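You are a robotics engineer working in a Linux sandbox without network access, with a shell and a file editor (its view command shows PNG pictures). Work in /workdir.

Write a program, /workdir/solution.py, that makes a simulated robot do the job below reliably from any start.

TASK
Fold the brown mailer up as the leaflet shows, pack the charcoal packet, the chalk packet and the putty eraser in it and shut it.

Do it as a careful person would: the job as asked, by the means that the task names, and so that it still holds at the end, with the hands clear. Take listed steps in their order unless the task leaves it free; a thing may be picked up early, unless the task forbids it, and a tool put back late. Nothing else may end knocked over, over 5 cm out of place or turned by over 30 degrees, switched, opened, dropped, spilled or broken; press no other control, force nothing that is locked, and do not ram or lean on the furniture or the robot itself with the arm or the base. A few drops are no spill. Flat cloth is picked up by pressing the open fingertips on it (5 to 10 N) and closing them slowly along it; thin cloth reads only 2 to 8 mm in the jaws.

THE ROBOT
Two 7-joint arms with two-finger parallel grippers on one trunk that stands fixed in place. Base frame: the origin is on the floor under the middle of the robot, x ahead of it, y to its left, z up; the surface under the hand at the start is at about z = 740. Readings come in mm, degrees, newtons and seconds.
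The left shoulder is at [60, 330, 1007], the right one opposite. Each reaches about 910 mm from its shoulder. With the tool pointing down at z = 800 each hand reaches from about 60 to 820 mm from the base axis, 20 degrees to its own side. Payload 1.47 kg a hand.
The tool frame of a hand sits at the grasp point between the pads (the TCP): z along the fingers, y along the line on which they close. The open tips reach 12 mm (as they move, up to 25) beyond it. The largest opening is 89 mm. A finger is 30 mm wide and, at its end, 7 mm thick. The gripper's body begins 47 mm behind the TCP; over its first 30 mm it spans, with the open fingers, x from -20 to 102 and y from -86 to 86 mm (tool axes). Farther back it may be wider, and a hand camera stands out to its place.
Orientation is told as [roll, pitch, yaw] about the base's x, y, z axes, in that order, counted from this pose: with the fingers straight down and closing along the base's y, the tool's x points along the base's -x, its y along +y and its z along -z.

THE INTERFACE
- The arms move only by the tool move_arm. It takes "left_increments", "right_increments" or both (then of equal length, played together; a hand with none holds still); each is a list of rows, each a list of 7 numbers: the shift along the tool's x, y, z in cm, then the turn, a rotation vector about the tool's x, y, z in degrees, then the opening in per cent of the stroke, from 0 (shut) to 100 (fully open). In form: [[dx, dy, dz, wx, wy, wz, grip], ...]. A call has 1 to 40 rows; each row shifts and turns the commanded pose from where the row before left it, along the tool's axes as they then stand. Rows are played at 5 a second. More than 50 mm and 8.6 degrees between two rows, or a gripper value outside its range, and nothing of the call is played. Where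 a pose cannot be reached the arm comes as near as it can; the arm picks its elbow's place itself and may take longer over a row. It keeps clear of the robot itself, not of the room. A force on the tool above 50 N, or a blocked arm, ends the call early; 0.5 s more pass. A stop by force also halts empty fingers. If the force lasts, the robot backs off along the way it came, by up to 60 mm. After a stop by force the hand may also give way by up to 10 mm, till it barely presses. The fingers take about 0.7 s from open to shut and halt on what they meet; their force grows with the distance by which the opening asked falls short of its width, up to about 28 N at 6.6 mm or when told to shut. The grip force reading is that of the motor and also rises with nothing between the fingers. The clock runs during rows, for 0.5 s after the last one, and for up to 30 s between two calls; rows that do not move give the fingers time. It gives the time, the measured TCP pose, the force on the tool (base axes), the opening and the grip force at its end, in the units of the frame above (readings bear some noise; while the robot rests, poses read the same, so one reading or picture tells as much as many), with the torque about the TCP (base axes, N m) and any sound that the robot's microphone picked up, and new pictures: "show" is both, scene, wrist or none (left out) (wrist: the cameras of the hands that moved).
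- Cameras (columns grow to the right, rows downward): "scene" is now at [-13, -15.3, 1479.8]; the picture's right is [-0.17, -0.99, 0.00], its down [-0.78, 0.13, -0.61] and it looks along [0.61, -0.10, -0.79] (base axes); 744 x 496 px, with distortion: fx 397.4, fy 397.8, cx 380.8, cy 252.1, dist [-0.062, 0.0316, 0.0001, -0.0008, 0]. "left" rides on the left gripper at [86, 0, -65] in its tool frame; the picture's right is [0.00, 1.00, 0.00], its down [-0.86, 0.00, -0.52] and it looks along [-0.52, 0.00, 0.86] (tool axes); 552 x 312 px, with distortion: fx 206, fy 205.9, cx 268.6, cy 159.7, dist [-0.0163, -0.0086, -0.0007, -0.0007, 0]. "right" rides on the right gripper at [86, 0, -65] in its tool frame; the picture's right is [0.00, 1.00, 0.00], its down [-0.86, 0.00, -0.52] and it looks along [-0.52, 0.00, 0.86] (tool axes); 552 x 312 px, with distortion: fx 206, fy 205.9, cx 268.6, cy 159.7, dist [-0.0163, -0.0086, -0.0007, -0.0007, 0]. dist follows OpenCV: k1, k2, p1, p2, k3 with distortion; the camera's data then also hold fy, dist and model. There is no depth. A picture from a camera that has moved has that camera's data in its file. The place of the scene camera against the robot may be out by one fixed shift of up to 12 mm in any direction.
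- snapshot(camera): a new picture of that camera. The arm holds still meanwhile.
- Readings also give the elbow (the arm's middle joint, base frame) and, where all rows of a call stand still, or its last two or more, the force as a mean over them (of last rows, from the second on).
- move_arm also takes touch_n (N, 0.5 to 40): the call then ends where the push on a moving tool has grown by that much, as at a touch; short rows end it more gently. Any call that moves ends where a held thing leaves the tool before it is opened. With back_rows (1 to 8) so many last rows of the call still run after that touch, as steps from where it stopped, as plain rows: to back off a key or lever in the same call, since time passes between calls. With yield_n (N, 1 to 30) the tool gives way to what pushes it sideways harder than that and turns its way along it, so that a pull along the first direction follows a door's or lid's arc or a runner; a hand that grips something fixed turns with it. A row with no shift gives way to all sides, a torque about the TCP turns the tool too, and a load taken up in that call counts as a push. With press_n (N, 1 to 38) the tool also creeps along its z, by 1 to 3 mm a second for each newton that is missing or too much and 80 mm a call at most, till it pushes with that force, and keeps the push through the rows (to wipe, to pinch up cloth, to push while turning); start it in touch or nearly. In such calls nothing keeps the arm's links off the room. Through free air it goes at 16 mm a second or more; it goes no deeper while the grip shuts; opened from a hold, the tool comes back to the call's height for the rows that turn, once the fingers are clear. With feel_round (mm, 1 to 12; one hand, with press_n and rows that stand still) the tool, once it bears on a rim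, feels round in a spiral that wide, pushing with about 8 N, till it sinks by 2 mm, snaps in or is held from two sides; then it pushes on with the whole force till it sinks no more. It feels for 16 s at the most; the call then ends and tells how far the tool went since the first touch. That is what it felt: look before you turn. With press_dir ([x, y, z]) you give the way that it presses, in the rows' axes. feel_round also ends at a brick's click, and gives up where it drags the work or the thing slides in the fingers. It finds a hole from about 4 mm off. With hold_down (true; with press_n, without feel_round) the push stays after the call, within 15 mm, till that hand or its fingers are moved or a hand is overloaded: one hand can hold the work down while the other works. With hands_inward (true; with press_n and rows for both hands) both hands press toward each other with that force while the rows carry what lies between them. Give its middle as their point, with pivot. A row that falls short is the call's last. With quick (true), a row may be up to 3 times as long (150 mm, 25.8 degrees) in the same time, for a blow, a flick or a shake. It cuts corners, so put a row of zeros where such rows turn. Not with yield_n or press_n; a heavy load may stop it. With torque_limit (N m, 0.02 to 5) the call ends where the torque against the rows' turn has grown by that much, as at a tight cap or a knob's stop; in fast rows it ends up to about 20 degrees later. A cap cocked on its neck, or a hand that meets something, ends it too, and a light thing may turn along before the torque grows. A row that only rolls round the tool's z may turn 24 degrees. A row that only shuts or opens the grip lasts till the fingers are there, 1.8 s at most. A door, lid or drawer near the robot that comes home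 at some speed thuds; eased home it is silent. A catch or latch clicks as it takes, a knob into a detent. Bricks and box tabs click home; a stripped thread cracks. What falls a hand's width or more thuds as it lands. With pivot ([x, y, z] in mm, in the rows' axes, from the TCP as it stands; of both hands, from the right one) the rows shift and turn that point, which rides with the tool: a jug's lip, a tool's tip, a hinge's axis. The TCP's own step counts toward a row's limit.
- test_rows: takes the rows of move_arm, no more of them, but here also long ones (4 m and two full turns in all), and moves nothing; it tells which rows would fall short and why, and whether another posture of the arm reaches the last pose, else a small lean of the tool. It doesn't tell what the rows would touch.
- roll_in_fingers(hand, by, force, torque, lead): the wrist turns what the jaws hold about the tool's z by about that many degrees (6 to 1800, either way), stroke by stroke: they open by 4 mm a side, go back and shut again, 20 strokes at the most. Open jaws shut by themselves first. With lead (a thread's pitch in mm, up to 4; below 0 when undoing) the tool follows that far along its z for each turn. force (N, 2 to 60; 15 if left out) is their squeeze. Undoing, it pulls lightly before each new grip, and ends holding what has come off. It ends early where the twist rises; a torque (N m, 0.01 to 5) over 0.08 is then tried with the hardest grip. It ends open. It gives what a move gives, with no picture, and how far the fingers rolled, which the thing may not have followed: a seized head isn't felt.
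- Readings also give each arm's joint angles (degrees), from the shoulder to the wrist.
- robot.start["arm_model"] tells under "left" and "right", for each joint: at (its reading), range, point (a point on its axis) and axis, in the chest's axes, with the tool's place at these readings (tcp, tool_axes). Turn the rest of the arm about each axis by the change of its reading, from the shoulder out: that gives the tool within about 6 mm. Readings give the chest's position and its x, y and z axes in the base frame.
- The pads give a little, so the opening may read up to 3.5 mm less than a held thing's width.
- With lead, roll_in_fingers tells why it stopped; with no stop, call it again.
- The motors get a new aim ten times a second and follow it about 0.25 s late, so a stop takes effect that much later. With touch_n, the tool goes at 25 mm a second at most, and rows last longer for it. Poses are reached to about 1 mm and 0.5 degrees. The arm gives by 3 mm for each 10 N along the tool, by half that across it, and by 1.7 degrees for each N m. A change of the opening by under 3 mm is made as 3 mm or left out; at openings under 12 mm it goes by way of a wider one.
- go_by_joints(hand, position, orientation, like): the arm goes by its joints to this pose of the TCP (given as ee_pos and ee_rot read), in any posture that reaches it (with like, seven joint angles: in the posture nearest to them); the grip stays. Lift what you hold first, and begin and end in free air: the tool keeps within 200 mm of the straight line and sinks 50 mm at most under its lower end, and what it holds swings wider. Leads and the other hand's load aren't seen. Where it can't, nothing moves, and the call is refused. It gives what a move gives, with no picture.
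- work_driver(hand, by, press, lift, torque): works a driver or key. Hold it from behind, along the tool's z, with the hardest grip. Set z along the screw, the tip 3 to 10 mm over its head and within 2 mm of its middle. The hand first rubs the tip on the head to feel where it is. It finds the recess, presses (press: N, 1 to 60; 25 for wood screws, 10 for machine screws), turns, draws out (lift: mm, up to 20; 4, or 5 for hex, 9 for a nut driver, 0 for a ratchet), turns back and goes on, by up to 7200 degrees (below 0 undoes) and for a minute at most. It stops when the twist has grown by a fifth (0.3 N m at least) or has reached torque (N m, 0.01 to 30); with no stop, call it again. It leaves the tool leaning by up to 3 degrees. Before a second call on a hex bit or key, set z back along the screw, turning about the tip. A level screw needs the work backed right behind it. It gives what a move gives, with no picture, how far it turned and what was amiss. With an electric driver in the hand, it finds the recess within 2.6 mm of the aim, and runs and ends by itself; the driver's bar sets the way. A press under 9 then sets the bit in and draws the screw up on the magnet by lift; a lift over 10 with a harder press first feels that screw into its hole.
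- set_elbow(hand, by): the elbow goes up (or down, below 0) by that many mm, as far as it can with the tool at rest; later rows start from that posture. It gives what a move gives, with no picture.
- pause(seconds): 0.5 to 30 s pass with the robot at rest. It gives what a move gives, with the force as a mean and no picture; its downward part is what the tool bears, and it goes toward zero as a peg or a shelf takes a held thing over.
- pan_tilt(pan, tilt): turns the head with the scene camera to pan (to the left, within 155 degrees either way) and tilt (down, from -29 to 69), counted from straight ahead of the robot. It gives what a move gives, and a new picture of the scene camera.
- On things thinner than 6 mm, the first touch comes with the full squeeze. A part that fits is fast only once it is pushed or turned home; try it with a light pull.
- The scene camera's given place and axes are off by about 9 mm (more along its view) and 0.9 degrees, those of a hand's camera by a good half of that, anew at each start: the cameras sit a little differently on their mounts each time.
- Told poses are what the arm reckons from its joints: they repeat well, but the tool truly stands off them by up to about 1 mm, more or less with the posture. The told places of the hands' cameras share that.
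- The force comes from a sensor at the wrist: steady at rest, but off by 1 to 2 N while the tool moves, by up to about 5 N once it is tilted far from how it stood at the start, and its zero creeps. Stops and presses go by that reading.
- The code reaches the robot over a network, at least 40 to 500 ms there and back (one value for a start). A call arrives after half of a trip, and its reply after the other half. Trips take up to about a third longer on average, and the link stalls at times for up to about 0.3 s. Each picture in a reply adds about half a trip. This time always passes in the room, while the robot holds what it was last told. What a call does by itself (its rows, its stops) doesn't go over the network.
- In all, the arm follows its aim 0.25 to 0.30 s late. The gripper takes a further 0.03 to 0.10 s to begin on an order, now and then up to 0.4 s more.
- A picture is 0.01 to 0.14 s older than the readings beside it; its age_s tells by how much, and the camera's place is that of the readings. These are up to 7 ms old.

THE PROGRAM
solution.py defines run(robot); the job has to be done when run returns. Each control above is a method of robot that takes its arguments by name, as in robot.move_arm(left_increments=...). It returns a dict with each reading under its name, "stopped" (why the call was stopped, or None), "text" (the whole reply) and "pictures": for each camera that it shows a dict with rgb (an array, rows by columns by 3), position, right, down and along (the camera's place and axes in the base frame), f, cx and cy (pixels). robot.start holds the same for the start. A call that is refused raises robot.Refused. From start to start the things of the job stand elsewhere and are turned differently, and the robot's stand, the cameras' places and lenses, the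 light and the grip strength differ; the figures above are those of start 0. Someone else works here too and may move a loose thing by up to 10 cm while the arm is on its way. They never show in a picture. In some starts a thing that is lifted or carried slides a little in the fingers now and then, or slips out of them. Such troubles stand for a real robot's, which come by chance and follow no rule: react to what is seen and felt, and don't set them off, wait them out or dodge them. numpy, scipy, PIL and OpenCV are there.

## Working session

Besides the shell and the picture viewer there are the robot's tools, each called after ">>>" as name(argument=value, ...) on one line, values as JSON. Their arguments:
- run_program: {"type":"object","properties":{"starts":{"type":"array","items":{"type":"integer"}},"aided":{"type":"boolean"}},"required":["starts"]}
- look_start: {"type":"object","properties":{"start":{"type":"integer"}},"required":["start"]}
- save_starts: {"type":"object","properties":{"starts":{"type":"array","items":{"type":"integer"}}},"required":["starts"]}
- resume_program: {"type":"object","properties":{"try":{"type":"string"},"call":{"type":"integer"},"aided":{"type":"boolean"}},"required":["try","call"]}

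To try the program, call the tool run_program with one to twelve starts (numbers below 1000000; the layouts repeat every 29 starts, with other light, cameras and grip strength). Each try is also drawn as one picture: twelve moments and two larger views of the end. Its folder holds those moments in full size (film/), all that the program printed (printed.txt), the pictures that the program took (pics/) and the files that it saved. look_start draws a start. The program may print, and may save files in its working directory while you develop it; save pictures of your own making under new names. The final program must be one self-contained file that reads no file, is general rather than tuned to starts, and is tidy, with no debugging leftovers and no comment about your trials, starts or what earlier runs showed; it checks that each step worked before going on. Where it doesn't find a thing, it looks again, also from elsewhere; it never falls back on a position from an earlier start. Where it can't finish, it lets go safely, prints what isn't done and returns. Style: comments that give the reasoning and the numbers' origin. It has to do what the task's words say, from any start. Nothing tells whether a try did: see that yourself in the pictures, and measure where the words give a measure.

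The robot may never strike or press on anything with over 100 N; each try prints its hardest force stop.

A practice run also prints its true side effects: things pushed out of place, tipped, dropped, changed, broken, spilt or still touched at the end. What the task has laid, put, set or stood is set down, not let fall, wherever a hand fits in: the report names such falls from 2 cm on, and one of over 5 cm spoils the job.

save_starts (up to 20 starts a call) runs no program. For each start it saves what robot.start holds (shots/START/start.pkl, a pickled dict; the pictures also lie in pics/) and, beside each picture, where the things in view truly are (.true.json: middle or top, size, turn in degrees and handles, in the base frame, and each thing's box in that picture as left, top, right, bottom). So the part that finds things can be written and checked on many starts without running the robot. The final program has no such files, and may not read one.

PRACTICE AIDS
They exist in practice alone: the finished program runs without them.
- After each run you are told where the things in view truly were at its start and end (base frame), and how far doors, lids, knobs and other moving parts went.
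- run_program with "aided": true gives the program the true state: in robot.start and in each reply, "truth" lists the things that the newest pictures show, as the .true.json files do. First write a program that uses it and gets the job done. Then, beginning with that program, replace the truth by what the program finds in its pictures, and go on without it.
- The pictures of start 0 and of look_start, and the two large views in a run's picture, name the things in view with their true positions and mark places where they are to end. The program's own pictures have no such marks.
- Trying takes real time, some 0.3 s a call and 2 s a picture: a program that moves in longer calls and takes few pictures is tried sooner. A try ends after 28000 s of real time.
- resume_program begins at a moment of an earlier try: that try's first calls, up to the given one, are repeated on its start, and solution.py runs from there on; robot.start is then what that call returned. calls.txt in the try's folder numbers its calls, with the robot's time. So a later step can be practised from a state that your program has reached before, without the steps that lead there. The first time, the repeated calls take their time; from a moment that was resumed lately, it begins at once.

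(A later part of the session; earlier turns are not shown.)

```bash
cd /workdir && cat src/6_pack.py; cat src/8_run.py; cat dev/hook.py
```

```text
# -------------------------------------------------------------------- packing
#
# Side by side, the goods would leave no room for the gripper's knuckles, which
# stand 45 mm out from each pad. So they are stacked in the middle, 48 mm high.

# size: along the pads, between the pads, height. colour: as View gives it.
# v, heading: where it goes in the box. The hand has to lean forward, off the upright
# lid: by a tilt against the good where the pads allow that, else by a roll with it.
Good = namedtuple('Good', 'name size colour v heading tilt roll')
GOODS = (Good('chalk packet', (85, 50, 16), (0.84, -0.12), 2, -90, 12, 0),
         Good('putty eraser', (38, 52, 16), (-0.15, 0.44), -9, -90, 12, 0),
         Good('charcoal packet', (135, 42, 16), (0.2, 0.09), -8, 180, 0, 7))
CHARCOAL = GOODS[2]
BACKDROP = ((0, 0), (0.35, -0.15), (0.5, -0.4))  # table; card and board; the board's rails
BOARD = 9.  # how thick the board under the goods is
CORNERS = np.array([(x, y, z) for x in (-.5, .5) for y in (-.5, .5) for z in (-.5, .5)])

Block = namedtuple('Block', 'centre axes')
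Region = namedtuple('Region', 'middle radius foot')  # where to search, and on what height
WITHIN_REACH = Region(SHOULDERS[RIGHT], 800, BOARD)  # of the right hand, pointing down


def corners_of(good, block):
    return block.centre + (CORNERS * good.size) @ block.axes.T


def inside_box(cell, block):
    return (np.abs(cell.mailer.from_base(block.centre)[:2]) < (88, 52)).all()


def card_within(cell, block, middle, half_size):
    """Whether a wall or a wing stands over this rectangle, given in the block's axes."""
    edges = (edge_points(cell.mailer, slice(None), EDGE_PLACE) - block.centre) @ block.axes
    return (np.abs(edges[:, :2] - middle) < half_size).all(1).any()


def by_the_box(cell, block):
    """Whether the box is in the way of the hand (170 by 100 mm) that would come down on it."""
    return inside_box(cell, block) or card_within(cell, block, (0, 0), (50, 85))


def hull(view, points):
    return cv2.convexHull(view.project(points).astype(np.float32))[:, 0]


def likeness(cell, view, good):
    """From 1 where a pixel has this good's colour to -1 where it has another; 0 if it is hidden."""
    def distance(colour):
        return np.hypot(view.red - colour[0], view.blue - colour[1])

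    others = [*BACKDROP, *(other.colour for other in GOODS if other is not good)]
    margin = np.min([distance(colour) for colour in others], axis=0) - distance(good.colour)
    score = np.clip(margin / 0.1, -1, 1).astype(np.float32)
    if good is CHARCOAL:  # white has the same hue; the packet is darker than the table
        green = view.rgb[..., 1]
        score = np.minimum(score, np.clip((1.15 - green / np.median(green[view.table])) / 0.2, -1, 1))
    # Closed over the print; blur against the brighter board takes a pixel off the rim.
    score = cv2.erode(cv2.dilate(score, disc(4)), disc(3))
    position, axes = view.camera()
    hiding = [hull(view, part) for hand in cell.hands.values() for part in hand.dark_parts()
              if ((part - position) @ axes[:, 2]).min() > 20]
    score[cv2.dilate(fill(score.shape, hiding), disc(2)) > 0] = 0
    return score


def search_good(cell, view, good, region):
    """The place on the table at which a patch of the good's size and colour stands out most."""
    (middle, radius, foot), room, height = region, cell.room, good.size[2]
    near = np.linalg.norm(room.chart.points[..., :2] - middle[:2], axis=2) < radius
    patch = Chart((0, 0, 0), np.full(2, 90), room.chart.pitch)
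    evidence = sample(likeness(cell, view, good), view.project(room.chart.points + UP * (foot + height)))
    best, best_score = None, -np.inf
    for yaw in range(0, 180, 10):
        outline = corners_of(good, Block(0, rz(yaw)))[[0, 2, 6, 4]]
        inside = fill(patch.points.shape[:2], [patch.cells(outline)])
        ring = cv2.dilate(inside, disc(3)) - inside
        scores = cv2.filter2D(evidence, -1, inside / inside.sum() - ring / ring.sum())
        _, score, _, (column, row) = cv2.minMaxLoc(scores, (near & (room.from_edge > 0)).astype(np.uint8))
        if score > best_score:
            best, best_score = Block(room.chart.points[row, column] + UP * (foot + height / 2), rz(yaw)), score
    return best


def fit_good(cell, view, good, guess, free):
    """Move the guess till its silhouette holds most of the good's colour. free numbers
    what may change: 0 to 2 the shifts along its own axes, 3 to 5 the turns about them.
    Gives None unless the silhouette is mostly of that colour in the end, and what is round it is not."""
    score = likeness(cell, view, good)
    if by_the_box(cell, guess):  # the walls may hide a part of it
        walls = [view.project(face) for face, name in zip(cell.mailer.faces()[::2], PANELS)
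                 if name in ('front', ('outer', RIGHT), ('outer', LEFT))]
        score[(fill(score.shape, walls) > 0) & (score < 0)] = 0
    running = np.cumsum(score, 1)

    def moved(values):
        change = np.zeros(6)
        change[list(free)] = values
        change[2] = max(change[2], TABLE + good.size[2] / 2 - guess.centre[2])  # not through the table
        return Block(guess.centre + guess.axes @ change[:3],
                     guess.axes @ Rotation.from_rotvec(change[3:], degrees=True).as_matrix())

    def content(values, margin=0):
        """By Green's theorem, a sum over an area is that of the rows' running sums along its rim."""
        corners = hull(view, corners_of(good._replace(size=np.add(good.size, margin)), moved(values)))
        sides = np.roll(corners, -1, 0) - corners
        rim = corners[:, None] + sides[:, None] * np.linspace(0.01, 0.99, 50)[:, None] - (0.5, 0)
        rim[..., 0] = rim[..., 0].clip(0, running.shape[1] - 1)
        return sample(running, rim).mean(1) @ sides[:, 1]

    def improved(values):
        for spread in (8, 3):
            simplex = values + spread * np.vstack([np.zeros(len(free)), np.eye(len(free))])
            values = minimize(lambda v: -content(v), values, method='Nelder-Mead',
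                              options=dict(initial_simplex=simplex, xatol=0.1, fatol=np.inf)).x
        return values

    # The eraser is nearly square, so a guess at its heading may be a quarter turn out.
    values = max((improved(np.equal(free, 5) * quarter) for quarter in (0., 90.)), key=content)
    block = moved(values)
    area = cv2.contourArea(hull(view, corners_of(good, block)))
    near = np.linalg.norm(block.centre - guess.centre) < 60
    return block if near and content(values) > max(0.4 * area, content(values, (20, 20, 0))) else None


def see_good(cell, good, camera, region=WITHIN_REACH):
    """Where the good lies, or None. Only a hand's camera is near enough to tell its height, by its size."""
    view = cell.view(camera)
    return fit_good(cell, view, good, search_good(cell, view, good, region),
                    (0, 1, 5) if camera == 'scene' else (0, 1, 2, 5))


def peek(cell, good):
    """The head cannot see the floor of the box, so the left hand looks straight down into it."""
    hand = cell.hands[LEFT]
    way = [hand.pose(tip, lean(0, 20, 180), 50) for tip in ((170, -55, 200), (0, -32, 140))]
    hand.prepare(*way)
    hand.go(*way)
    block = see_good(cell, good, 'left', Region(cell.mailer.origin, 180, stack_under(good)))
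    hand.withdraw((170, -25, 60))
    return block


def find_good(cell, good, with_head):
    """Look for it from the head, then in the box, then with the right hand elsewhere over the table."""
    def from_the_head():
        return see_good(cell, good, 'scene') if with_head else None

    block = from_the_head()
    if not block or by_the_box(cell, block):
        block = peek(cell, good) or block
    for spot in ((300, -520), (520, -280), (350, -100)):
        if not block:
            cell.hands[RIGHT].swing(Pose(np.array([*spot, TABLE + 330]), TOOL_DOWN, WIDE))
            block = from_the_head() or see_good(cell, good, 'right')
    if not block:
        raise Trouble('it is not to be seen')
    return block


def straddle(good, block, height, slack=0.):
    """The pose in which the fingers stand round the block, slack mm wider than it,
    with their lowest corner this high over its foot."""
    axes, opening = block.axes @ lean(0, good.tilt, 0), good.size[1] + slack
    tip = block.centre + UP * (height - good.size[2] / 2 + 12 * np.sin(np.radians(good.tilt)))
    return Pose(tip - axes[:, 2] * tip_reach(opening), axes, opening)


def turned_like(block, other):
    """A block looks the same after half a turn: give it the heading nearer to the other's."""
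    return block if block.axes[:, 0] @ other.axes[:, 0] > 0 else Block(block.centre, block.axes @ rz(180))


def stack_under(good):
    return CARD + sum(other.size[2] for other in GOODS[:GOODS.index(good)])


def berth(cell, good):
    """The good in its place on the stack."""
    return Block(cell.mailer.to_base((0, good.v, stack_under(good) + good.size[2] / 2)),
                 rz(cell.mailer.yaw + good.heading))


def aloft(cell, good, u=0., w=95.):
    """The good carried with its foot at the height w, 7 mm further from the lid than it ends."""
    return Block(cell.mailer.to_base((u, good.v - 7, w + good.size[2] / 2)),
                 rz(cell.mailer.yaw) @ rx(good.roll) @ rz(good.heading))


def lies_right(cell, good, block, leeway=0):
    """Under the next good's middle, and clear of where the wings and the tuck come down.
    With a leeway of 4, any place in the box will do: they may yet push it aside."""
    u, v, _ = cell.mailer.from_base(corners_of(good, block)).T
    return (inside_box(cell, block)
            and np.linalg.norm((block.centre - berth(cell, good).centre)[:2]) < 14 + 22 * leeway
            and np.abs(u).max() < 74 + leeway ** 2 and v.min() > -45 - leeway ** 2 / 2)


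def rise(hand):
    """Straight up, till the fingers are above the box's rim."""
    return hand.shifted((0, 0, max(100 - hand.tip()[2], 0)))


def leave_box(hand):
    hand.withdraw((0, -30, 50), (max(200 - hand.tip()[0], 0), -30, 70))  # before the wing


def nudge(cell, good, block, goal):
    """Where the fingers cannot get round a good, they move it toward the goal (u, v) shut."""
    hand, holder = cell.hands[RIGHT], cell.hands[LEFT]
    u, v, _ = cell.mailer.from_base(block.centre)
    end = cell.mailer.from_base(corners_of(good, block))[:, 0].max()
    on_rim = inside_box(cell, block) and end > 95
    on_floor = inside_box(cell, block) and not on_rim

    def at(u, v, w, hand=hand):
        """The hand leans off the nearest wall and off the lid."""
        tilt = -u / 4 if on_floor and hand is not holder else 30
        return hand.pose((u, v, w), ry(tilt) @ rx(12) @ down(-90), 0, (7, 0, 0))

    spot = (end + 30 if on_rim else u, min(v, 6) if on_floor else v)
    way = [hand.shifted((max(200 - u, 0), -30, 20), at(*spot, 140)), at(*spot, 140), at(*spot, 82)]
    hand.prepare(*way, at(*spot, 10), at(*goal, 10))
    hand.go(*way)
    if on_rim:  # pushed by its upper end, it slides in
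        hand.go(at(65, v, 82), step=5)
    else:  # pressed on its top, it follows the fingers
        hand.go(at(*spot, 10), step=3, touch_n=3)
        if on_floor:  # and so would the box, unless its left wall is held down
            on_wall = [at(*tip, holder) for tip in ((170, -40, 170), (88, -15, 105), (88, -15, 78))]
            holder.prepare(*on_wall)
            hold(holder, on_wall, 12)
        hand.go(at(goal[0], goal[1] + spot[1] - v, hand.tip()[2]), step=4,
                press_n=5, press_dir=(-UP @ hand.aim.axes).tolist())
    hand.go(rise(hand), step=15, exact=False)
    if on_floor:
        holder.release()
        leave_box(holder)
    leave_box(hand)


def holding_at(good, block, height=0.):
    return straddle(good, block, height + 2, -3)


def low_way(cell, good, origin):
    """From over its origin to the box's right end, just above the other goods. The hand turns
    no nearer than u = 300: its camera sweeps 120 mm round it, and the wing ends at u = 147."""
    lifted = holding_at(good, origin, 28)
    aside = max(300 - cell.mailer.from_base(origin.centre)[0], 0)
    return [lifted, cell.hands[RIGHT].shifted((aside, 0, 0), lifted),
            *(holding_at(good, aloft(cell, good, u, 37)) for u in (300, 230))]


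def pick_up(cell, good, block, slack):
    """Gives where the good lay."""
    hand = cell.hands[RIGHT]

    def path(block):
        return [straddle(good, block, 110, 20), straddle(good, block, 0), *low_way(cell, good, block)[1:3],
                straddle(good, aloft(cell, good), 0), straddle(good, berth(cell, good), 0)]

    def cost(block):
        """The camera stands out behind the fingers, and the box must not be there. Near half
        a turn, a degree more or less would send the wrist round the other way, against its stop."""
        swivel = np.linalg.norm(rotation_vector(block.axes.T @ berth(cell, good).axes))
        return hand.effort(path(block)) + 40 * card_within(cell, block, (-80, 0), (60, 35)) + (swivel / 100) ** 5

    block = min(block, Block(block.centre, block.axes @ rz(180)), key=cost)
    hand.prepare(*path(block))
    # It may be moved while the hand comes, so it is looked at again from each height.
    for height, limit in ((170, 120), (110, 120), (45, 12)):
        hand.go(straddle(good, block, height, 20), exact=height < 100)  # high up, the reach is shorter
        seen = see_good(cell, good, 'right')
        if not seen or np.linalg.norm((seen.centre - block.centre)[:2]) > limit or by_the_box(cell, seen):
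            raise Trouble('it has moved')
        block = turned_like(seen, block)
    if not hand.gets_through(path(block)[1:]):
        raise Trouble('from where it lies now, this posture does not get it into the box')
    hand.go(straddle(good, block, 30, slack), step=10)
    hand.go(straddle(good, block, -10, slack), step=4, touch_n=4)
    if hand.measured().position[2] > straddle(good, block, 9, slack).position[2]:
        raise Trouble('the fingers do not get down beside it')
    hand.go(hand.shifted((0, 0, 1.5 + 0.15 * slack)))  # closing lengthens the fingers
    # 3 mm under its width the pads hold it firmly (6 to 20 N), and do not crush it.
    if not -2 < hand.grip(good.size[1] - 3) - good.size[1] < 4:
        raise Trouble('it is not between the fingers')
    return block


def set_down(cell, good, origin):
    """Carry the good from its origin into the box, and lower it till it touches."""
    hand = cell.hands[RIGHT]
    hand.go(*low_way(cell, good, origin), step=25, holding=True)
    look(cell, UPRIGHT_LID)
    for _ in range(3):
        hand.go(rise(hand), holding_at(good, aloft(cell, good)), step=25, holding=True)
        # It may have slid or swung between the pads.
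        held = fit_good(cell, cell.view('right'), good, aloft(cell, good), (0, 1, 2, 4))
        if not held:
            raise Trouble('it is not in the hand')
        hangs = hand.tip()[2] - cell.mailer.from_base(corners_of(good, held))[:, 2].min()
        hand.go(hand.shifted((0, good.v, 98) - cell.mailer.from_base(held.centre)), step=8, holding=True)
        hand.go(hand.shifted((0, 0, stack_under(good) - 110)), step=4, touch_n=4, holding=True)
        if hand.tip()[2] - hangs < stack_under(good) + 16:  # any higher, it has met a wall's rim
            return
    raise Trouble('it does not go into the box')


def put_back(cell, good, origin):
    """Set a good that is still held down where it lay."""
    hand = cell.hands[RIGHT]
    hand.go(rise(hand), holding_at(good, aloft(cell, good, 230)), *reversed(low_way(cell, good, origin)),
            step=25, exact=False)
    hand.go(hand.shifted((0, 0, -hand.tip()[2])), step=4, touch_n=4, exact=False)


def carry_in(cell, good, block, slack):
    """Tells whether the good is seen in its place afterwards."""
    hand = cell.hands[RIGHT]
    origin = pick_up(cell, good, block, slack)
    try:
        set_down(cell, good, origin)
    except Trouble:
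        hand.sync()
        if hand.reading('grip_width') > good.size[1] - 2:
            put_back(cell, good, origin)
        raise
    hand.grip(good.size[1] + 6)
    hand.go(rise(hand), step=15, exact=False)
    block = fit_good(cell, cell.view('right'), good, berth(cell, good), (0, 1, 5))
    leave_box(hand)
    return block and lies_right(cell, good, block)


def pack_good(cell, good):
    leeway = 0
    for attempt in range(9):
        look(cell, UPRIGHT_LID)
        block = find_good(cell, good, with_head=attempt % 3 < 2)
        if lies_right(cell, good, block, leeway):
            return
        try:
            if inside_box(cell, block):
                leeway += 1
                nudge(cell, good, block, (0, good.v))
            elif by_the_box(cell, block):
                nudge(cell, good, block, (215, -20))  # the side flap lay there, so it is free
            elif attempt in (3, 6):  # it may lie too far away, or a neighbour leave no room for a finger
                aside = block.centre + 20 * (-1) ** attempt * block.axes[:, 1] - (15, 0, 0)
                nudge(cell, good, block, cell.mailer.from_base(aside)[:2])
            elif carry_in(cell, good, block, slack=(9, 9, 5)[attempt % 3]):
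                return
        except Trouble as trouble:
            print(f'The {good.name}: {trouble}. Trying again.')
            cell.let_go()
    raise Trouble('it is not in its place in the box')

# -------------------------------------------------------------------- the job

# Each step begins and ends with both hands free, and may be done a second time.
STEPS = (('laying the blank square', survey),
         ('the front wall', fold_front_wall),
         ('the back wall', fold_back_wall),
         ('making room', make_room),
         ('the left ears', fold_left_ears),
         ('the right end', fold_right_end),
         ('the left end', fold_left_end),
         *((f'packing the {good.name}', partial(pack_good, good=good)) for good in GOODS),
         ('the tuck', fold_tuck),
         ('the left wing', partial(fold_wing, side=LEFT)),
         ('the right wing', partial(fold_wing, side=RIGHT)),
         ('shutting the lid', shut_lid))


def accomplish(cell, what, step):
    for _ in range(3):
        try:
            step(cell)
            return True
        except (Trouble, ValueError, cv2.error) as trouble:  # the last two: a picture with nothing to fit
            print(f'Trouble with {what}: {trouble}.')
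            if cell.room:  # before that, no hand has come near anything
                cell.let_go()
    return False


def run(robot):
    cell = Cell(robot)
    for number, (what, step) in enumerate(STEPS):
        if not accomplish(cell, what, step):
            print(f'Not done: {", ".join(what for what, _ in STEPS[number:])}.')
            return
    print('The mailer is folded, packed and shut.')

# ======================================================= DEV ONLY (not in the final file)
import pickle,time,traceback
np.set_printoptions(precision=1,suppress=True,linewidth=220)
say=print
def print(*a):
    with open('log.txt','a') as f: say(*a,file=f)
    if DEV.get('loud') or 'TROUBLE' in str(a) or 'again' in str(a) or 'Trouble' in str(a): say(*a)
PIV={'back wall':(0,51.5),'front wall':(0,-51.5),'left outer wall':(-93.2,0),'right outer wall':(93.2,0)}
KEY={'back wall':'back','front wall':'front','lid':'lid','tuck flap':'tuck'}
for _n,_s in(('right',1),('left',-1)):
    for _a,_b in(('outer wall','outer'),('wall top','top'),('inner wall','inner'),('back ear','back ear'),('front ear','front ear'),('lid wing','wing')): KEY[f'{_n} {_a}']=(_b,_s)
def short(k): return k[0].upper() if isinstance(k,str) else 'RL'[k[1]<0]+''.join(w[0] for w in k[0].split())
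DEV=dict(n=0,T={},quiet=False,t0=time.time())
def truth_mailer():
    T=DEV['T']
    if 'brown mailer' not in T: return None
    m=T['brown mailer']; ang={KEY[k]:T[k]['now'] for k in KEY if k in T}
    P=[(p,T[k]['pivot'][:2]) for k,p in PIV.items() if k in T]+[((0,0),m['centre'][:2])]
    A,B=np.array([p[0] for p in P],float),np.array([p[1] for p in P],float); a=A-A.mean(0); b=B-B.mean(0)
    yaw=np.degrees(np.arctan2((a[:,0]*b[:,1]-a[:,1]*b[:,0]).sum(),(a*b).sum())) if len(A)>2 else m['yaw']
    return Mailer([*(B.mean(0)-rz(yaw)[:2,:2]@A.mean(0)),740.],yaw,ang)
def angs(A): return ' '.join(f'{short(k)}{v:.0f}' for k,v in A.items() if abs(v)>=1.5)
def log(cell,tag,*hands):
    t=truth_mailer()
    print(f"[{DEV['n']}] {tag}",*[f'{h.name[0]}{h.tip()}F{h.force()}' for h in hands],(angs(t.angles)+f" d{cell.mailer.from_base(t.origin)[:2]} {wrap(t.yaw-cell.mailer.yaw):.1f}") if t and cell.mailer else '')
class Spy:
    def __init__(s,r): s.r=r; s.start=r.start; s.Refused=r.Refused
    def __getattr__(s,k):
        def f(**a):
            DEV['n']+=1
            try: rep=getattr(s.r,k)(**a)
            except s.r.Refused as e: print('   refused',k,str(e)[:150]); raise
            if 'truth' in rep and rep.get('pictures') and 'scene' in rep['pictures']: DEV['T']={t['name'].replace('brown mailer ',''):t for t in rep['truth']}
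            if k=='move_arm':
                for n in('left','right'):
                    if n+'_increments' in a:
                        q=np.array(rep[n+'_joint angles']); room=np.minimum(q-LIM[0],LIM[1]-q)
                        if room.min()<6 or abs(q[1])<8: print(f"   ~{DEV['n']} NEAR {n[0]} {q.round()}",' < '.join(f.name for f in traceback.extract_stack()[-5:-8:-1]))
            for l in rep['text'].split('\n'):
                if not l.startswith(('time:','left_','right_','chest','head pan','left joints allow','right joints allow','stops so far','taken')) and 'as was asked' not in l and not (k=='test_rows' and OKTEXT in l): print(f"   >{DEV['n']}",k[:4],l[:230])
            return rep
        return f
LIM=np.array([[-175,-116,-175,-3,-175,-95,-175],[175,118,175,181,175,178,175]])
OKTEXT='every row is in reach'
_look=look
def look(cell,*a,**k):
    try: fit=_look(cell,*a,**k)
    except Trouble: log(cell,'LOOK FAILED'); raise
    t=truth_mailer(); bad=' '.join(f'{short(n)}~{cell.mailer.angles[n]:.0f}' for n in fit.sigma if n not in('x','y','yaw') and t and abs(cell.mailer.angles[n]-t.angles.get(n,0))>3)
    if not DEV['quiet']: log(cell,f'look n{fit.count} s{fit.spread:.2f} {bad} |')
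    return fit
def save(cell,tag):
    pickle.dump(dict(n=DEV['n'],errors=cell.errors,mailer=(cell.mailer.origin,cell.mailer.yaw,cell.mailer.angles),room=cell.room and {k:(vars(v) if k=='chart' else v) for k,v in vars(cell.room).items()},aims={s:tuple(h.aim) for s,h in cell.hands.items()}),open(f'state_{tag}.pkl','wb'))
    print(f"== {tag} done at call {DEV['n']} t={cell.reply['time']:.0f}s real={time.time()-DEV['t0']:.0f}s")
def load(robot,path):
    if 'arm_model' not in robot.start: robot.start['arm_model']=pickle.load(open('/workdir/shots/27/start.pkl','rb'))['arm_model']
    cell=Cell(Spy(robot)); d=pickle.load(open(f'/workdir/runs/{path}.pkl','rb')); DEV['n']=d['n']
    cell.errors=d['errors']; cell.mailer=Mailer(*d['mailer']); cell.room=Room.__new__(Room); vars(cell.room).update(d['room']); c=Chart.__new__(Chart); vars(c).update(d['room']['chart']); cell.room.chart=c
    for s,h in cell.hands.items(): h.aim=Pose(*d['aims'][s])
    return cell
def traced(name,*sides):
    f=globals()[name]
    def g(cell,*a,**k):
        r=f(cell,*a,**k); cell.view('scene'); DEV['n']+=0; log(cell,name,*cell.hands.values()); return r
    globals()[name]=g
def steps(cell,*names):
    table=dict(zip(ALL,STEPS))
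    for n in names:
        what,step=table[n]
        def wrapped(cell):
            try: step(cell)
            except Trouble as e:
                cell.view('scene'); log(cell,f'TROUBLE {e} @ '+' < '.join(f'{f.name}:{f.lineno}' for f in traceback.extract_tb(e.__traceback__)[:0:-1]),*cell.hands.values()); raise
        if not accomplish(cell,what,wrapped): say('GAVE UP',n); return
        save(cell,n)
    say('ALL DONE')
_wait=Cell.wait
def wait(cell,s):
    _wait(cell,s)
    if not DEV['quiet']: cell.view('scene'); log(cell,'held',*cell.hands.values())
Cell.wait=wait
def good_err(good,b):
    t=DEV['T'].get(good.name)
    if b is None: return 'None'
    yaw=np.degrees(np.arctan2(b.axes[1,0],b.axes[0,0]))-(90 if good.size[0]<good.size[1] else 0)
    if not t: return f'{b.centre} {yaw:.0f}'
    return f"err{b.centre-t['centre']} {wrap(yaw-t['yaw'],180):.1f} pitch{np.degrees(np.arcsin(b.axes[2,0])):.1f}/{t['tilt']}"
_fit_good=fit_good
def fit_good(cell,view,good,guess,free):
    b=_fit_good(cell,view,good,guess,free)
    if not DEV['quiet']:
        if DEV.get('aided'): cell.view('scene')
        print(f"[{DEV['n']}] fit {good.name[:5]} {free} {good_err(good,b)}", b and cell.mailer.from_base(b.centre))
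    return b
_gauge=gauge
def gauge(cell,name,angles,creases=None):
    views=[]; _v=cell.view; cell.view=lambda c:(views.append(_v(c)),views[-1])[1]
    try: a=_gauge(cell,name,angles,creases)
    finally: del cell.view
    ev=[v.card*cell.room.is_bare(v.ground(TABLE))-v.table for v in views]
    S=np.array([[(v.silhouette(Mailer(cell.mailer.origin,cell.mailer.yaw,{**cell.mailer.angles,name:x}))*e).sum() for v,e in zip(views,ev)] for x in angles]); S-=S[0]
    log(cell,f'gauge {short(name)}={a} '+' '.join(f'{x}:'+'/'.join(f'{y:.0f}' for y in r) for x,r in list(zip(angles,S))[1:4])+' |'); return a
_grip=Hand.grip
def grip(self,o):
    w=_grip(self,o)
    if w>o+1 or self.reading('grip_force')>2: print(f"[{DEV['n']}] grip {self.name[0]} {o:.0f} -> {w:.1f} {float(self.reading('grip_force')):.0f}N")
    return w
Hand.grip=grip
ALL=('survey','front','back','room','ears','right','left','chalk','eraser','charcoal','tuck','lwing','rwing','lid')
_swing=Hand.swing
def swing(self,pose,path=(),*o):
    a=np.radians(self.reading('joint angles')); _swing(self,pose,path,*o); b=np.radians(self.reading('joint angles'))
    if not self.cell.room: return
    m=self.cell.mailer; P=edge_points(m,slice(None),EDGE_PLACE); best=1e9
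    for t in np.linspace(0,1,30):
        p,R,J,_=self.chain.forward(a+t*(b-a)); pts=np.array([(0,45,12),(0,-45,12),(0,0,24),(100,0,-70),(0,80,-55),(0,-80,-55),(-55,0,-90)])@R.T+p
        if p[2]<min(self.chain.forward(a)[0][2],self.chain.forward(b)[0][2])-55: return
        best=min(best,np.linalg.norm(pts[:,None]-P,axis=2).min(),np.linalg.norm(J[3:,None]-P,axis=2).min()-50)
    if best<70: print(f"[{DEV['n']}] swing {self.name[0]} clearance {best:.0f} dq{np.degrees(b-a)}")
Hand.swing=swing
_look2=look
def look(cell,*a,**k):
    m=cell.mailer.copy(); fit=_look2(cell,*a,**k); d=m.from_base(cell.mailer.origin)[:2]; y=wrap(cell.mailer.yaw-m.yaw)
    if np.hypot(*d)>5 or abs(y)>2.5: print(f'      MOVED {d} {y:.1f}')
    return fit
def dropper(cell,good,u):
    "pick the good up and let it fall in passing at this u"
    hand=cell.hands[RIGHT]; look(cell); o=pick_up(cell,good,find_good(cell,good,True),9)
    try:
        hand.go(holding_at(good,o,28),holding_at(good,aloft(cell,good,230,37)),step=25,holding=True)
        hand.go(holding_at(good,aloft(cell,good,230)),holding_at(good,aloft(cell,good,u)),step=25,holding=True)
        hand.grip(good.size[1]+8)
    except Trouble as e: print('real slip',e)
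    hand.sync(); hand.go(rise(hand)); leave_box(hand); goods(cell,f'dropped {good.name} at {u}')
def goods(cell,tag):
    cell.view('scene'); cell.view('right'); m=truth_mailer() or cell.mailer
    say(f"[{DEV['n']}]",tag,*[f"{g.name[:5]}{m.from_base(t['centre'])} y{wrap(t['yaw']-m.yaw,180):.0f} t{t['tilt']}" for g in GOODS for t in [DEV['T'].get(g.name)] if t],'box',cell.mailer.from_base(m.origin)[:2])
_drag=nudge
def nudge(cell,good,block,goal):
    say('drag from',cell.mailer.from_base(block.centre),'to',goal); _drag(cell,good,block,goal); h=cell.hands[RIGHT]; goods(cell,f'dragged tip{h.tip()} F{h.force()}')
_postures=Hand.postures
def postures(self,path,*o):
    r=_postures(self,path,*o)
    if not r or r[0][0]>8: print(f"[{DEV['n']}] STRAIN {self.name[0]} {r[0][0] if r else -1:.0f}",' < '.join(f.name for f in traceback.extract_stack()[-3:-7:-1]))
    return r
Hand.postures=postures
def loadx(robot,run,n,**angles):
    "resume a final-build try: calibration from its pictures, mailer from the truth"
    if 'arm_model' not in robot.start: robot.start['arm_model']=pickle.load(open('/workdir/shots/27/start.pkl','rb'))['arm_model']
    cell=Cell(Spy(robot)); d=pickle.load(open(f'/workdir/runs/{run}/state_x.pkl','rb')); DEV['n']=n
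    cell.errors=d['errors']; cell.room=Room.__new__(Room); vars(cell.room).update(d['room']); c=Chart.__new__(Chart); vars(c).update(d['room']['chart']); cell.room.chart=c
    cell.view('scene'); cell.mailer=truth_mailer(); cell.mailer.origin[2]=d['mailer'][0][2]
    return cell
def show(cell,tag):
    cell.view('scene'); t=truth_mailer(); m=DEV['T']['brown mailer']
    log(cell,f"{tag} z{m['centre'][2]:.1f} t{m.get('tilt')} w{[round(float(h.reading('grip_width')),1) for h in cell.hands.values()]}",*cell.hands.values())
_move=Cell.move
def move(self,ways,*a,**k):
    if DEV.get('probe') and self.room and k.get('exact',True) and 'press_n' not in k and any(np.linalg.norm(w[-1].position-h.aim.position)>3 or len(w)>6 for h,w in ways.items()):
        for d in ((-13,10,0),(-13,-10,0),(13,10,0)):
            W={h:[p._replace(position=p.position+d) for p in w][:40] for h,w in ways.items()}
            try: t=self.robot.r.test_rows(**{f'{h.name}_increments':h.rows(w,[1]*len(w)) for h,w in W.items()})['text']
            except self.robot.Refused: continue
            if 'short by' in t or 'out of reach' in t or OKTEXT not in t:
                print(f"[{DEV['n']}] MARGIN {d[:2]}",' < '.join(f'{f.name}:{f.lineno}' for f in traceback.extract_stack()[-3:-6:-1]),t[:200].replace('\n',' '))
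    return _move(self,ways,*a,**k)
Cell.move=move
```

```bash
cd /workdir && cat src/5_fold.py
```

```text
# ---------------------------------------------------------- folding the box up
#
# A crease springs back to about 0.6 of the angle it was bent to, and a little
# less far if it is held there. So each is bent well past square, and held.

WALLS = {'front': 2, 'back': 2}  # how unsure the two long walls are once they stand
UPRIGHT_LID = {'lid': 4}


def holding(hand, spot, axes, opening=0.):
    """The poses over, near and on a spot (u, v) at which the hand holds the card down."""
    corner = abs(axes[2, 0]) * 12 + abs(axes[2, 1]) * (opening / 2 + 5)  # how far it hangs below the tip
    return [hand.pose((*spot, CARD + corner + height), axes, opening) for height in (110, 25, 1)]


def hold(hand, poses, newtons):
    hand.go(*poses)
    hand.press(newtons)
    if hand.force()[2] < newtons / 2:
        raise Trouble(f'the {hand.name} hand does not bear on the card')


def check_wall(cell, wall):
    """A long wall should rest near 78 degrees; the ears draw it upright later."""
    gauge(cell, wall, (78, 45, 15))
    look(cell, {'front': 8, 'back': 8})
    if cell.mailer.angles[wall] < 62:
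        raise Trouble(f'the {wall} wall does not stay up')


def raise_front_edge(cell, worker, holder, back_hold):
    """Nothing gets under card that lies flat. So one pad is pushed against the front
    wall's edge and lifts it by friction, until the crease keeps a gap of 14 mm or more."""
    def pad(v, w):
        return worker.pose((30, v, w), rx(4) @ down(0), WIDE, (0, WIDE / 2, 0))

    # Bent by 11 mm, finger and arm push with about 10 N.
    for push in (11, 13, 9, 15, 11):
        worker.go(pad(-135, 120), pad(-135, 50))
        holder.go(back_hold()[0])
        look(cell, {'front': 8})
        worker.go(pad(-133, 6), pad(-132, 3), step=10)
        worker.go(pad(-132, -4), step=1.5, touch_n=2)
        floor = min(worker.tip()[2] - 3.6, 2)  # the tips' middle is 3.1 mm above the pad's corner
        hold(holder, back_hold()[1:], 32)
        radius = 72.8 - push
        arc = [pad(-HALF_DEPTH - (radius - 0.08 * a) * np.cos(np.radians(a)),
                   floor + (radius - 0.08 * a) * np.sin(np.radians(a)) + 0.08 * a) for a in range(0, 51, 5)]
        worker.go(pad(-130, floor), *arc, step=4)
        worker.sync()
        worker.go(worker.shifted((0, -45, 0)))
        worker.sync()
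        cell.mailer.angles['front'] = 15
        look(cell, {'front': 15})
        if cell.mailer.angles['front'] > 11:
            return
        holder.release()
    raise Trouble('the front wall does not come off the table')


def fold_front_wall(cell):
    worker, holder = cell.hands[RIGHT], cell.hands[LEFT]

    def back_hold():
        return holding(holder, (-26, 80), lean(15, 40, 180))

    def base_hold():
        return holding(holder, (-10, 34), lean(20, 45, 180))

    def finger(tip, tilt=30):
        """Close to the robot, the tilted wrist would meet the trunk, or, within about 215 mm of it,
        the left shoulder. It then swings out to the right as well, in the finger's own plane,
        with the finger's lower corner as high as before."""
        from_shoulder = np.linalg.norm(cell.mailer.to_base((*FRONT_WRIST, 0))[:2] - SHOULDERS[LEFT])
        aside = max(np.interp(cell.mailer.origin[0], (345, 385), (24, 0)),
                    np.interp(from_shoulder, (195, 250), (24, 0))) * np.interp(tilt, (8, 30), (0, 1))
        return worker.pose(tip, rx(tilt) @ ry(aside) @ down(0), 0, (0, -6, 13 * np.tan(np.radians(aside))))

    def under():
        return [finger((30, -135, 30)), finger((30, -130, 8)), finger((30, -108, 8))]

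    def rocked(angle):
        hinge = np.array([0, HALF_DEPTH, CARD / 2])
        return finger(hinge + rx(-angle) @ (on({'front': 35}, 'front', 30, -106.5) - hinge), 30 - angle / 3)

    def folded(angle):
        return finger(on({'front': angle}, 'front', 30, -106.5), np.interp(angle, (20, 130), (30, 8)))

    holder.prepare(*back_hold(), *base_hold())
    worker.prepare(finger((30, -90, 120), 4), finger((30, -90, 5), 4),
                   *under(), rocked(45), folded(30), folded(132))
    if cell.mailer.angles.get('back', 0) < 11:
        raise_front_edge(cell, worker, holder, back_hold)
        worker.go(worker.pose((30, -90, 110), rx(15) @ down(0), WIDE), finger((30, -135, 110), 15), step=15)
        # With the back wall held, lifting the front wall rocks the base up. That bends the
        # back crease, so that the tuck later stands off the table and a finger gets under it.
        worker.go(*under(), step=15)
        worker.go(*map(rocked, range(0, 46, 5)), *map(rocked, range(40, 4, -5)), finger((30, -140, 30)), step=10)
        holder.release()
        cell.mailer.angles.update(front=22, back=17)
    hold(holder, base_hold(), 25)
    look(cell, {'front': 10, 'back': 10})
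    if cell.mailer.angles['back'] < 11:
        raise Trouble('the back crease has not taken a bend')
    # Past 132 degrees the ears would jam on the side flaps; the arm gives by the other 4.
    worker.go(*under(), step=15)
    worker.go(*map(folded, range(32, 137, 8)), step=8)
    cell.wait(25)
    worker.go(*map(folded, range(128, 50, -12)), step=12)
    worker.go(worker.shifted((0, -15, 60)), worker.shifted((100, 0, 140)))
    check_wall(cell, 'front')
    holder.release()
    holder.withdraw((80, 0, 100))
    worker.withdraw()


def fold_back_wall(cell):
    """A finger goes under the tuck from the left and swings it over, with the lid and the back wall."""
    worker, holder = cell.hands[LEFT], cell.hands[RIGHT]

    def flap_hold():
        """The lid outweighs the base and rocks it up, so it takes two fingers, one near
        each edge of the side flap (98 mm wide), to lay the base flat."""
        return holding(holder, (190, 3), lean(0, 20, 0), 60)

    def under():
        return [worker.pose(tip, lean(0, 55, 180)) for tip in ((150, 255, 130), (110, 255, 16), (62, 255, 16))]

    def folded(angle, u=58):
        """As the tuck comes over toward the robot, the wrist trails behind, clear of the shoulder."""
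        azimuth = np.interp(angle, (70, 130), (0, 25))
        return worker.pose(on({'back': angle}, 'tuck', u, 248, -8), lean(azimuth, 55, azimuth + 180))

    holder.prepare(*flap_hold())
    worker.prepare(*under(), *map(folded, (50, 80, 110, 140)))
    hold(holder, flap_hold(), 28)
    look(cell, {'front': 2, 'back': 4})
    worker.go(*under(), step=20)
    worker.go(*map(folded, range(13, 139, 5)), step=20)
    cell.wait(25)
    # A little further out, or the finger's link would rub on the tuck and drag it back.
    worker.go(*(folded(angle, 63) for angle in range(130, 69, -10)), step=25)
    worker.withdraw((120, 0, 0))
    check_wall(cell, 'back')
    holder.release()
    holder.withdraw((0, 0, 60))


def make_room(cell):
    """With the lid off the table, the mailer can go where both arms reach best."""
    outline = outline_of(cell.mailer)
    behind = [(u, v) for u in range(-200, 201, 40) for v in (90, 150, 210)]  # for the hands at the lid
    target = cell.room.best_place((445, 120), outline, [*outline, *behind], [(-90, -140)])
    slide(cell, target, 200, WALLS)


def ear_is_folded(cell, wall, side):
    return cell.mailer.angles.get((wall + ' ear', side), 0) >= 82


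def fold_ears(cell, side):
    """The shut fingers come from outside the wall and sweep each ear round to 140 degrees.
    Their places are u and the distance in from the wall. The back ear goes first,
    since its stroke would push a folded front ear out again."""
    hand = cell.hands[side]
    for wall, height, axes, way_in, sweep, way_out in (
            ('back', 27, rx(20) @ ry(45) @ down(-60), [(200, 0, 120), (185, -32, 20), (128, -30, 0)],
             [(126, -10), (122, 12), (108, 30), (85, 36), (68, 32)],
             [(85, 36, 0), (110, 32, 0), (165, 32, 20), (200, 32, 100)]),
            ('front', 45, ry(10) @ down(0), [(150, -30, 100), (130, -25, 0)],
             [(128, -8), (126, 15), (115, 30), (95, 36), (72, 29)],
             [(90, 34, 0), (115, 34, 0), (150, 34, 30), (170, 34, 100)])):
        if ear_is_folded(cell, wall, side):
            continue

        def at(u, inward, lift=0):
            v = (HALF_DEPTH + height) * (1 if wall == 'back' else -1)
            return hand.pose(on(cell.mailer.angles, wall, u, v, CARD / 2 + inward) + UP * lift, axes)

        hand.prepare(*(at(*place) for place in way_in + sweep))
        hand.go(at(*way_in[0]))
        look(cell, WALLS)
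        hand.go(*(at(*place) for place in way_in))
        hand.go(*(at(*place) for place in sweep), step=10)
        cell.wait(8)
        hand.go(*(at(*place) for place in way_out), step=12)
        hand.withdraw()
        heading = cell.mailer.yaw
        if gauge(cell, (wall + ' ear', side), (82, 40, 0)) < 82:
            raise Trouble(f'the {hand.name} {wall} ear does not stay folded')
        if abs(cell.mailer.yaw - heading) > 6:  # a box that is well held turns by 1 degree
            raise Trouble(f'the box has given way instead of the {hand.name} {wall} ear')


def at_ears(hand, u, w, opening, tilt=14):
    """Astride both folded ears of one side, leaning clear of the wing. The pads cover
    5 mm or more of each ear's tip, at about 12 mm from their ends."""
    return hand.pose((u, -1.4, w + 11.6), rx(tilt) @ down(-90), opening, (0, 0, -12))


def close_on_ears(cell, hand, w, tilt=14):
    """Pinch the ears with the fingertips at w. The lid keeps the back wall 2 degrees behind the
    front wall; the pinch makes up for that as it rolls back from a larger tilt, by a third of the roll."""
    hand.go(at_ears(hand, 96, w, 36, tilt), step=15)
    hand.go(*(at_ears(hand, 90, w, opening, tilt) for opening in (12, 0, 0)), step=3)
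    if not 1 < hand.grip(0) < 8:
        raise Trouble('the fingers have missed the ears')
    hand.go(*(at_ears(hand, 90, w, 0, angle) for angle in np.linspace(tilt, 14, 4)))
    look(cell, {'front': 2, 'back': 6})


def draw_walls(cell, hand, goal):
    """Push the pinched ears down. That draws the long walls toward the goal angle, by one degree for each mm."""
    for _ in range(6):
        back = cell.mailer.angles['back']  # the lid shows it well; the front wall has little silhouette
        if back > goal - 1.2:
            if cell.mailer.angles['front'] < back - 6:
                raise Trouble('the front ear has slipped out of the fingers')
            return
        drop = min(0.85 * (goal - back), 10)  # a little short, so as not to overshoot
        level = hand.tip()[2] - drop
        for _ in range(8):  # the creases yield at about 17 N, and the arm gives by 8 mm before that
            if hand.tip()[2] > level + 0.5 and hand.force()[2] < 30:
                hand.go(hand.shifted((0, 0, min(level - hand.tip()[2], -1.5))), step=3)
        # The pads keep the angle by friction; left under load, the ears would creep on.
        hand.go(hand.shifted((0, 0, 0.3 * max(hand.force()[2] - 3, 0))), step=3)
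        cell.mailer.angles.update(back=back + drop, front=cell.mailer.angles['front'] + drop)
        look(cell, {'front': 2, 'back': 6})
        if cell.mailer.angles['back'] < back + drop - 6:
            break
    raise Trouble('the ears do not draw the long walls upright')


def pinch_ears(cell, hand):
    """Hold the box by the ears of one side, with the long walls drawn nearly upright."""
    hand.prepare(at_ears(hand, 110, 150, 36), at_ears(hand, 96, 25, 36, 20), at_ears(hand, 90, 5, 0))
    hand.go(at_ears(hand, 110, 150, 36))
    cell.mailer.angles.update(front=70, back=70)  # pushing the ears has splayed the walls
    look(cell, WALLS)
    hand.go(at_ears(hand, 96, 100, 36), step=15)
    try:
        close_on_ears(cell, hand, 25)
        # Closing may shift the box, and the fingertips belong at v = 1.5. By 3 mm further
        # forward they lose the back ear; as much further back, the palm jams on the front ear.
        for _ in range(2):
            if not -0.5 < hand.tip()[1] < 3:
                hand.grip(36)
                close_on_ears(cell, hand, 25)
        draw_walls(cell, hand, 82)  # any further, and the palm would bear on the front ear
    except Trouble:
        # The leaving fingers bend a lost ear open. Folding both anew also splays the walls alike again.
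        cell.mailer.angles.update({('back ear', hand.side): 70, ('front ear', hand.side): 70, 'front': 72})
        raise


def square_walls(cell, hand):
    """The side wall's top folds over the ears only if the long walls stand at 85 degrees or more,
    and beyond 90 they are in the inner wall's way. That takes a new pinch, from where they rest."""
    hand.grip(36)
    hand.sync()
    hand.go(at_ears(hand, 96, 21, 36, 20), step=5)
    cell.mailer.angles.update(front=79, back=78)
    look(cell, WALLS)
    close_on_ears(cell, hand, 21, 20)
    draw_walls(cell, hand, 87.7)


def fold_side_wall(cell, side):
    """Stand the outer wall up and roll the inner one over the ears, until its tab clicks
    into the base. The other hand has hold of the box."""
    hand, holder = cell.hands[side], cell.hands[-side]

    def flap(outer, top, inner, along):
        return on({('outer', 1): outer, ('top', 1): top, ('inner', 1): inner}, ('inner', 1), 173 + along, 2)

    def finger(tip):
        return hand.pose(tip, rx(15) @ ry(45) @ down(-90), 0, (0, 6, 0))

    def rolled(angle, along, tilt, outside):
        """One pad on the inner wall, which has turned by this angle; the other at u = outside."""
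        top = min(angle - 10, 90)  # the narrow top has to fold first, or the tab lands beside its slot
        tip = flap(90, top, angle - top, along)
        opening = max(0, (outside - tip[0]) / np.cos(np.radians(tilt)))
        return hand.pose(tip, rx(15) @ ry(tilt) @ down(-90), opening, (0, opening / 2, 0))

    def raising():
        return [finger(flap(outer, 4, 4, along)) for outer, along in ((40, 52), (60, 50), (80, 33), (90, 25))]

    def rolling():
        return [rolled(*place) for place in (
            (6, 25, 45, 126), (30, 25, 45, 113), (50, 25, 45, 103), (65, 26, 42, 97), (80, 28, 38, 96),
            (100, 33, 28, 96), (120, 40, 18, 96), (135, 46, 10, 96), (150, 50, 3, 96), (160, 54, 0, 96))]

    def astride(w, opening):
        """The outer pad on the wall's outer face at u = 94.7. The double wall is 9.2 thick."""
        return hand.pose((94.7 - max(opening, 9.2) / 2, 2, w), rx(15) @ down(-90), opening)

    def carry(mover, *way, **options):
        mover.go(*way, holding=True, **options)
        if not holder.pinches():
            raise Trouble('the box has slipped out of the fingers')

    # The left wrist ends close to its shoulder. With that elbow outward the last joint
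    # would meet its stop, and with it on top the shoulder's first and third axes line up.
    hand.prepare(finger((280, 0, 100)), finger((222, 0, 48)), *raising(), *rolling()[::3], astride(12, 10),
                 outward=-ELBOW if side == LEFT else ELBOW)
    hand.go(finger((280, 0, 100)), finger((275, 0, 48)), step=15)
    # The holder lifts the whole box, so that a finger can get under the flap.
    # Should the box slide in its fingers, it meets the table early, hence the touch.
    carry(holder, holder.shifted((0, 0, 70)), step=10)
    carry(hand, finger((222, 0, 48)), step=15)
    carry(holder, holder.shifted((0, 0, -70)), step=5, touch_n=12)
    hand.go(finger((222, 0, 14)), step=10)
    cell.mailer.angles.update({('outer', side): 11, ('top', side): 5, ('inner', side): 5})
    look(cell, {**WALLS, ('outer', side): 5, ('inner', side): 5})
    if not is_locked(cell, -side):
        square_walls(cell, holder)
    hand.go(*raising(), step=10)
    hand.go(*rolling()[:6], step=4)
    clicks = cell.clicks
    # Squeezed, the tab scrapes along the base up to its slot; eased, it drops in. It catches
    # at the latest when the palm has pressed the top flat, which takes 10 to 20 N.
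    for newtons in (20, 26, 32):
        hand.go(*rolling()[6:], step=4)
        hand.go(*(astride(23, opening) for opening in (20, 12, 0, 0)), step=2)
        hand.go(*[astride(23, 9.5)] * 4)
        hand.go(astride(-12, 9.5), step=2, touch_n=newtons)
        hand.go(astride(23, 9.5), astride(23, 24), step=3)
        if cell.clicks > clicks:
            break
        hand.go(*rolling()[:4:-1], step=4)
    else:
        raise Trouble(f'the {hand.name} side wall does not lock')
    cell.mailer.angles.update({('outer', side): 90, ('top', side): 88, ('inner', side): 92,
                               ('front ear', side): 90, ('back ear', side): 90, 'front': 90, 'back': 89})


def fold_left_ears(cell):
    holder = cell.hands[RIGHT]

    def base_hold():
        return holding(holder, (30, 0), lean(0, 35, 180))

    holder.prepare(*base_hold())
    holder.go(holder.shifted((60, 0, 20), base_hold()[0]))
    look(cell, WALLS)
    hold(holder, base_hold(), 30)
    fold_ears(cell, LEFT)
    holder.release()
    holder.withdraw((40, 0, 60), (120, 0, 150))


def pinch_side_wall(cell, hand, v, w, tilt):
    """Hold the box by a finished side wall, with the fingertips at (v, w), leaning forward."""
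    axes = rx(tilt) @ down(-90)

    def at(back, opening):
        return hand.pose((90.3, v, w) - axes[:, 2] * back, axes, opening)

    hand.prepare(at(200 - w, 24), at(0, 0))
    hand.go(at(200 - w, 24))
    look(cell, UPRIGHT_LID)
    hand.go(at(200 - w, 24), at(0, 24), step=15)
    if not 6 < hand.grip(0) < 13:
        raise Trouble(f'the {hand.name} hand has missed the side wall')


def leave_wall(hand):
    hand.grip(24)
    hand.withdraw((0, -20, 110 - hand.tip()[2]), (120, -20, 170 - hand.tip()[2]))  # before the wing


def is_locked(cell, side):
    return cell.mailer.angles.get(('inner', side), 0) >= 90


def fold_right_end(cell):
    if not all(ear_is_folded(cell, wall, LEFT) for wall in WALLS):
        fold_left_ears(cell)
    if not is_locked(cell, RIGHT):
        pinch_ears(cell, cell.hands[LEFT])
        fold_ears(cell, RIGHT)
        fold_side_wall(cell, RIGHT)
        for hand in cell.hands.values():
            leave_wall(hand)


def fold_left_end(cell):
    if not is_locked(cell, LEFT):
        pinch_side_wall(cell, cell.hands[RIGHT], 2, 23, 15)
        fold_side_wall(cell, LEFT)
        for hand in cell.hands.values():
            leave_wall(hand)
    hand = cell.hands[LEFT]
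    hand.swing(hand.resting(TOOL_DOWN, WIDE))  # its elbow out of the scene camera's view again
```

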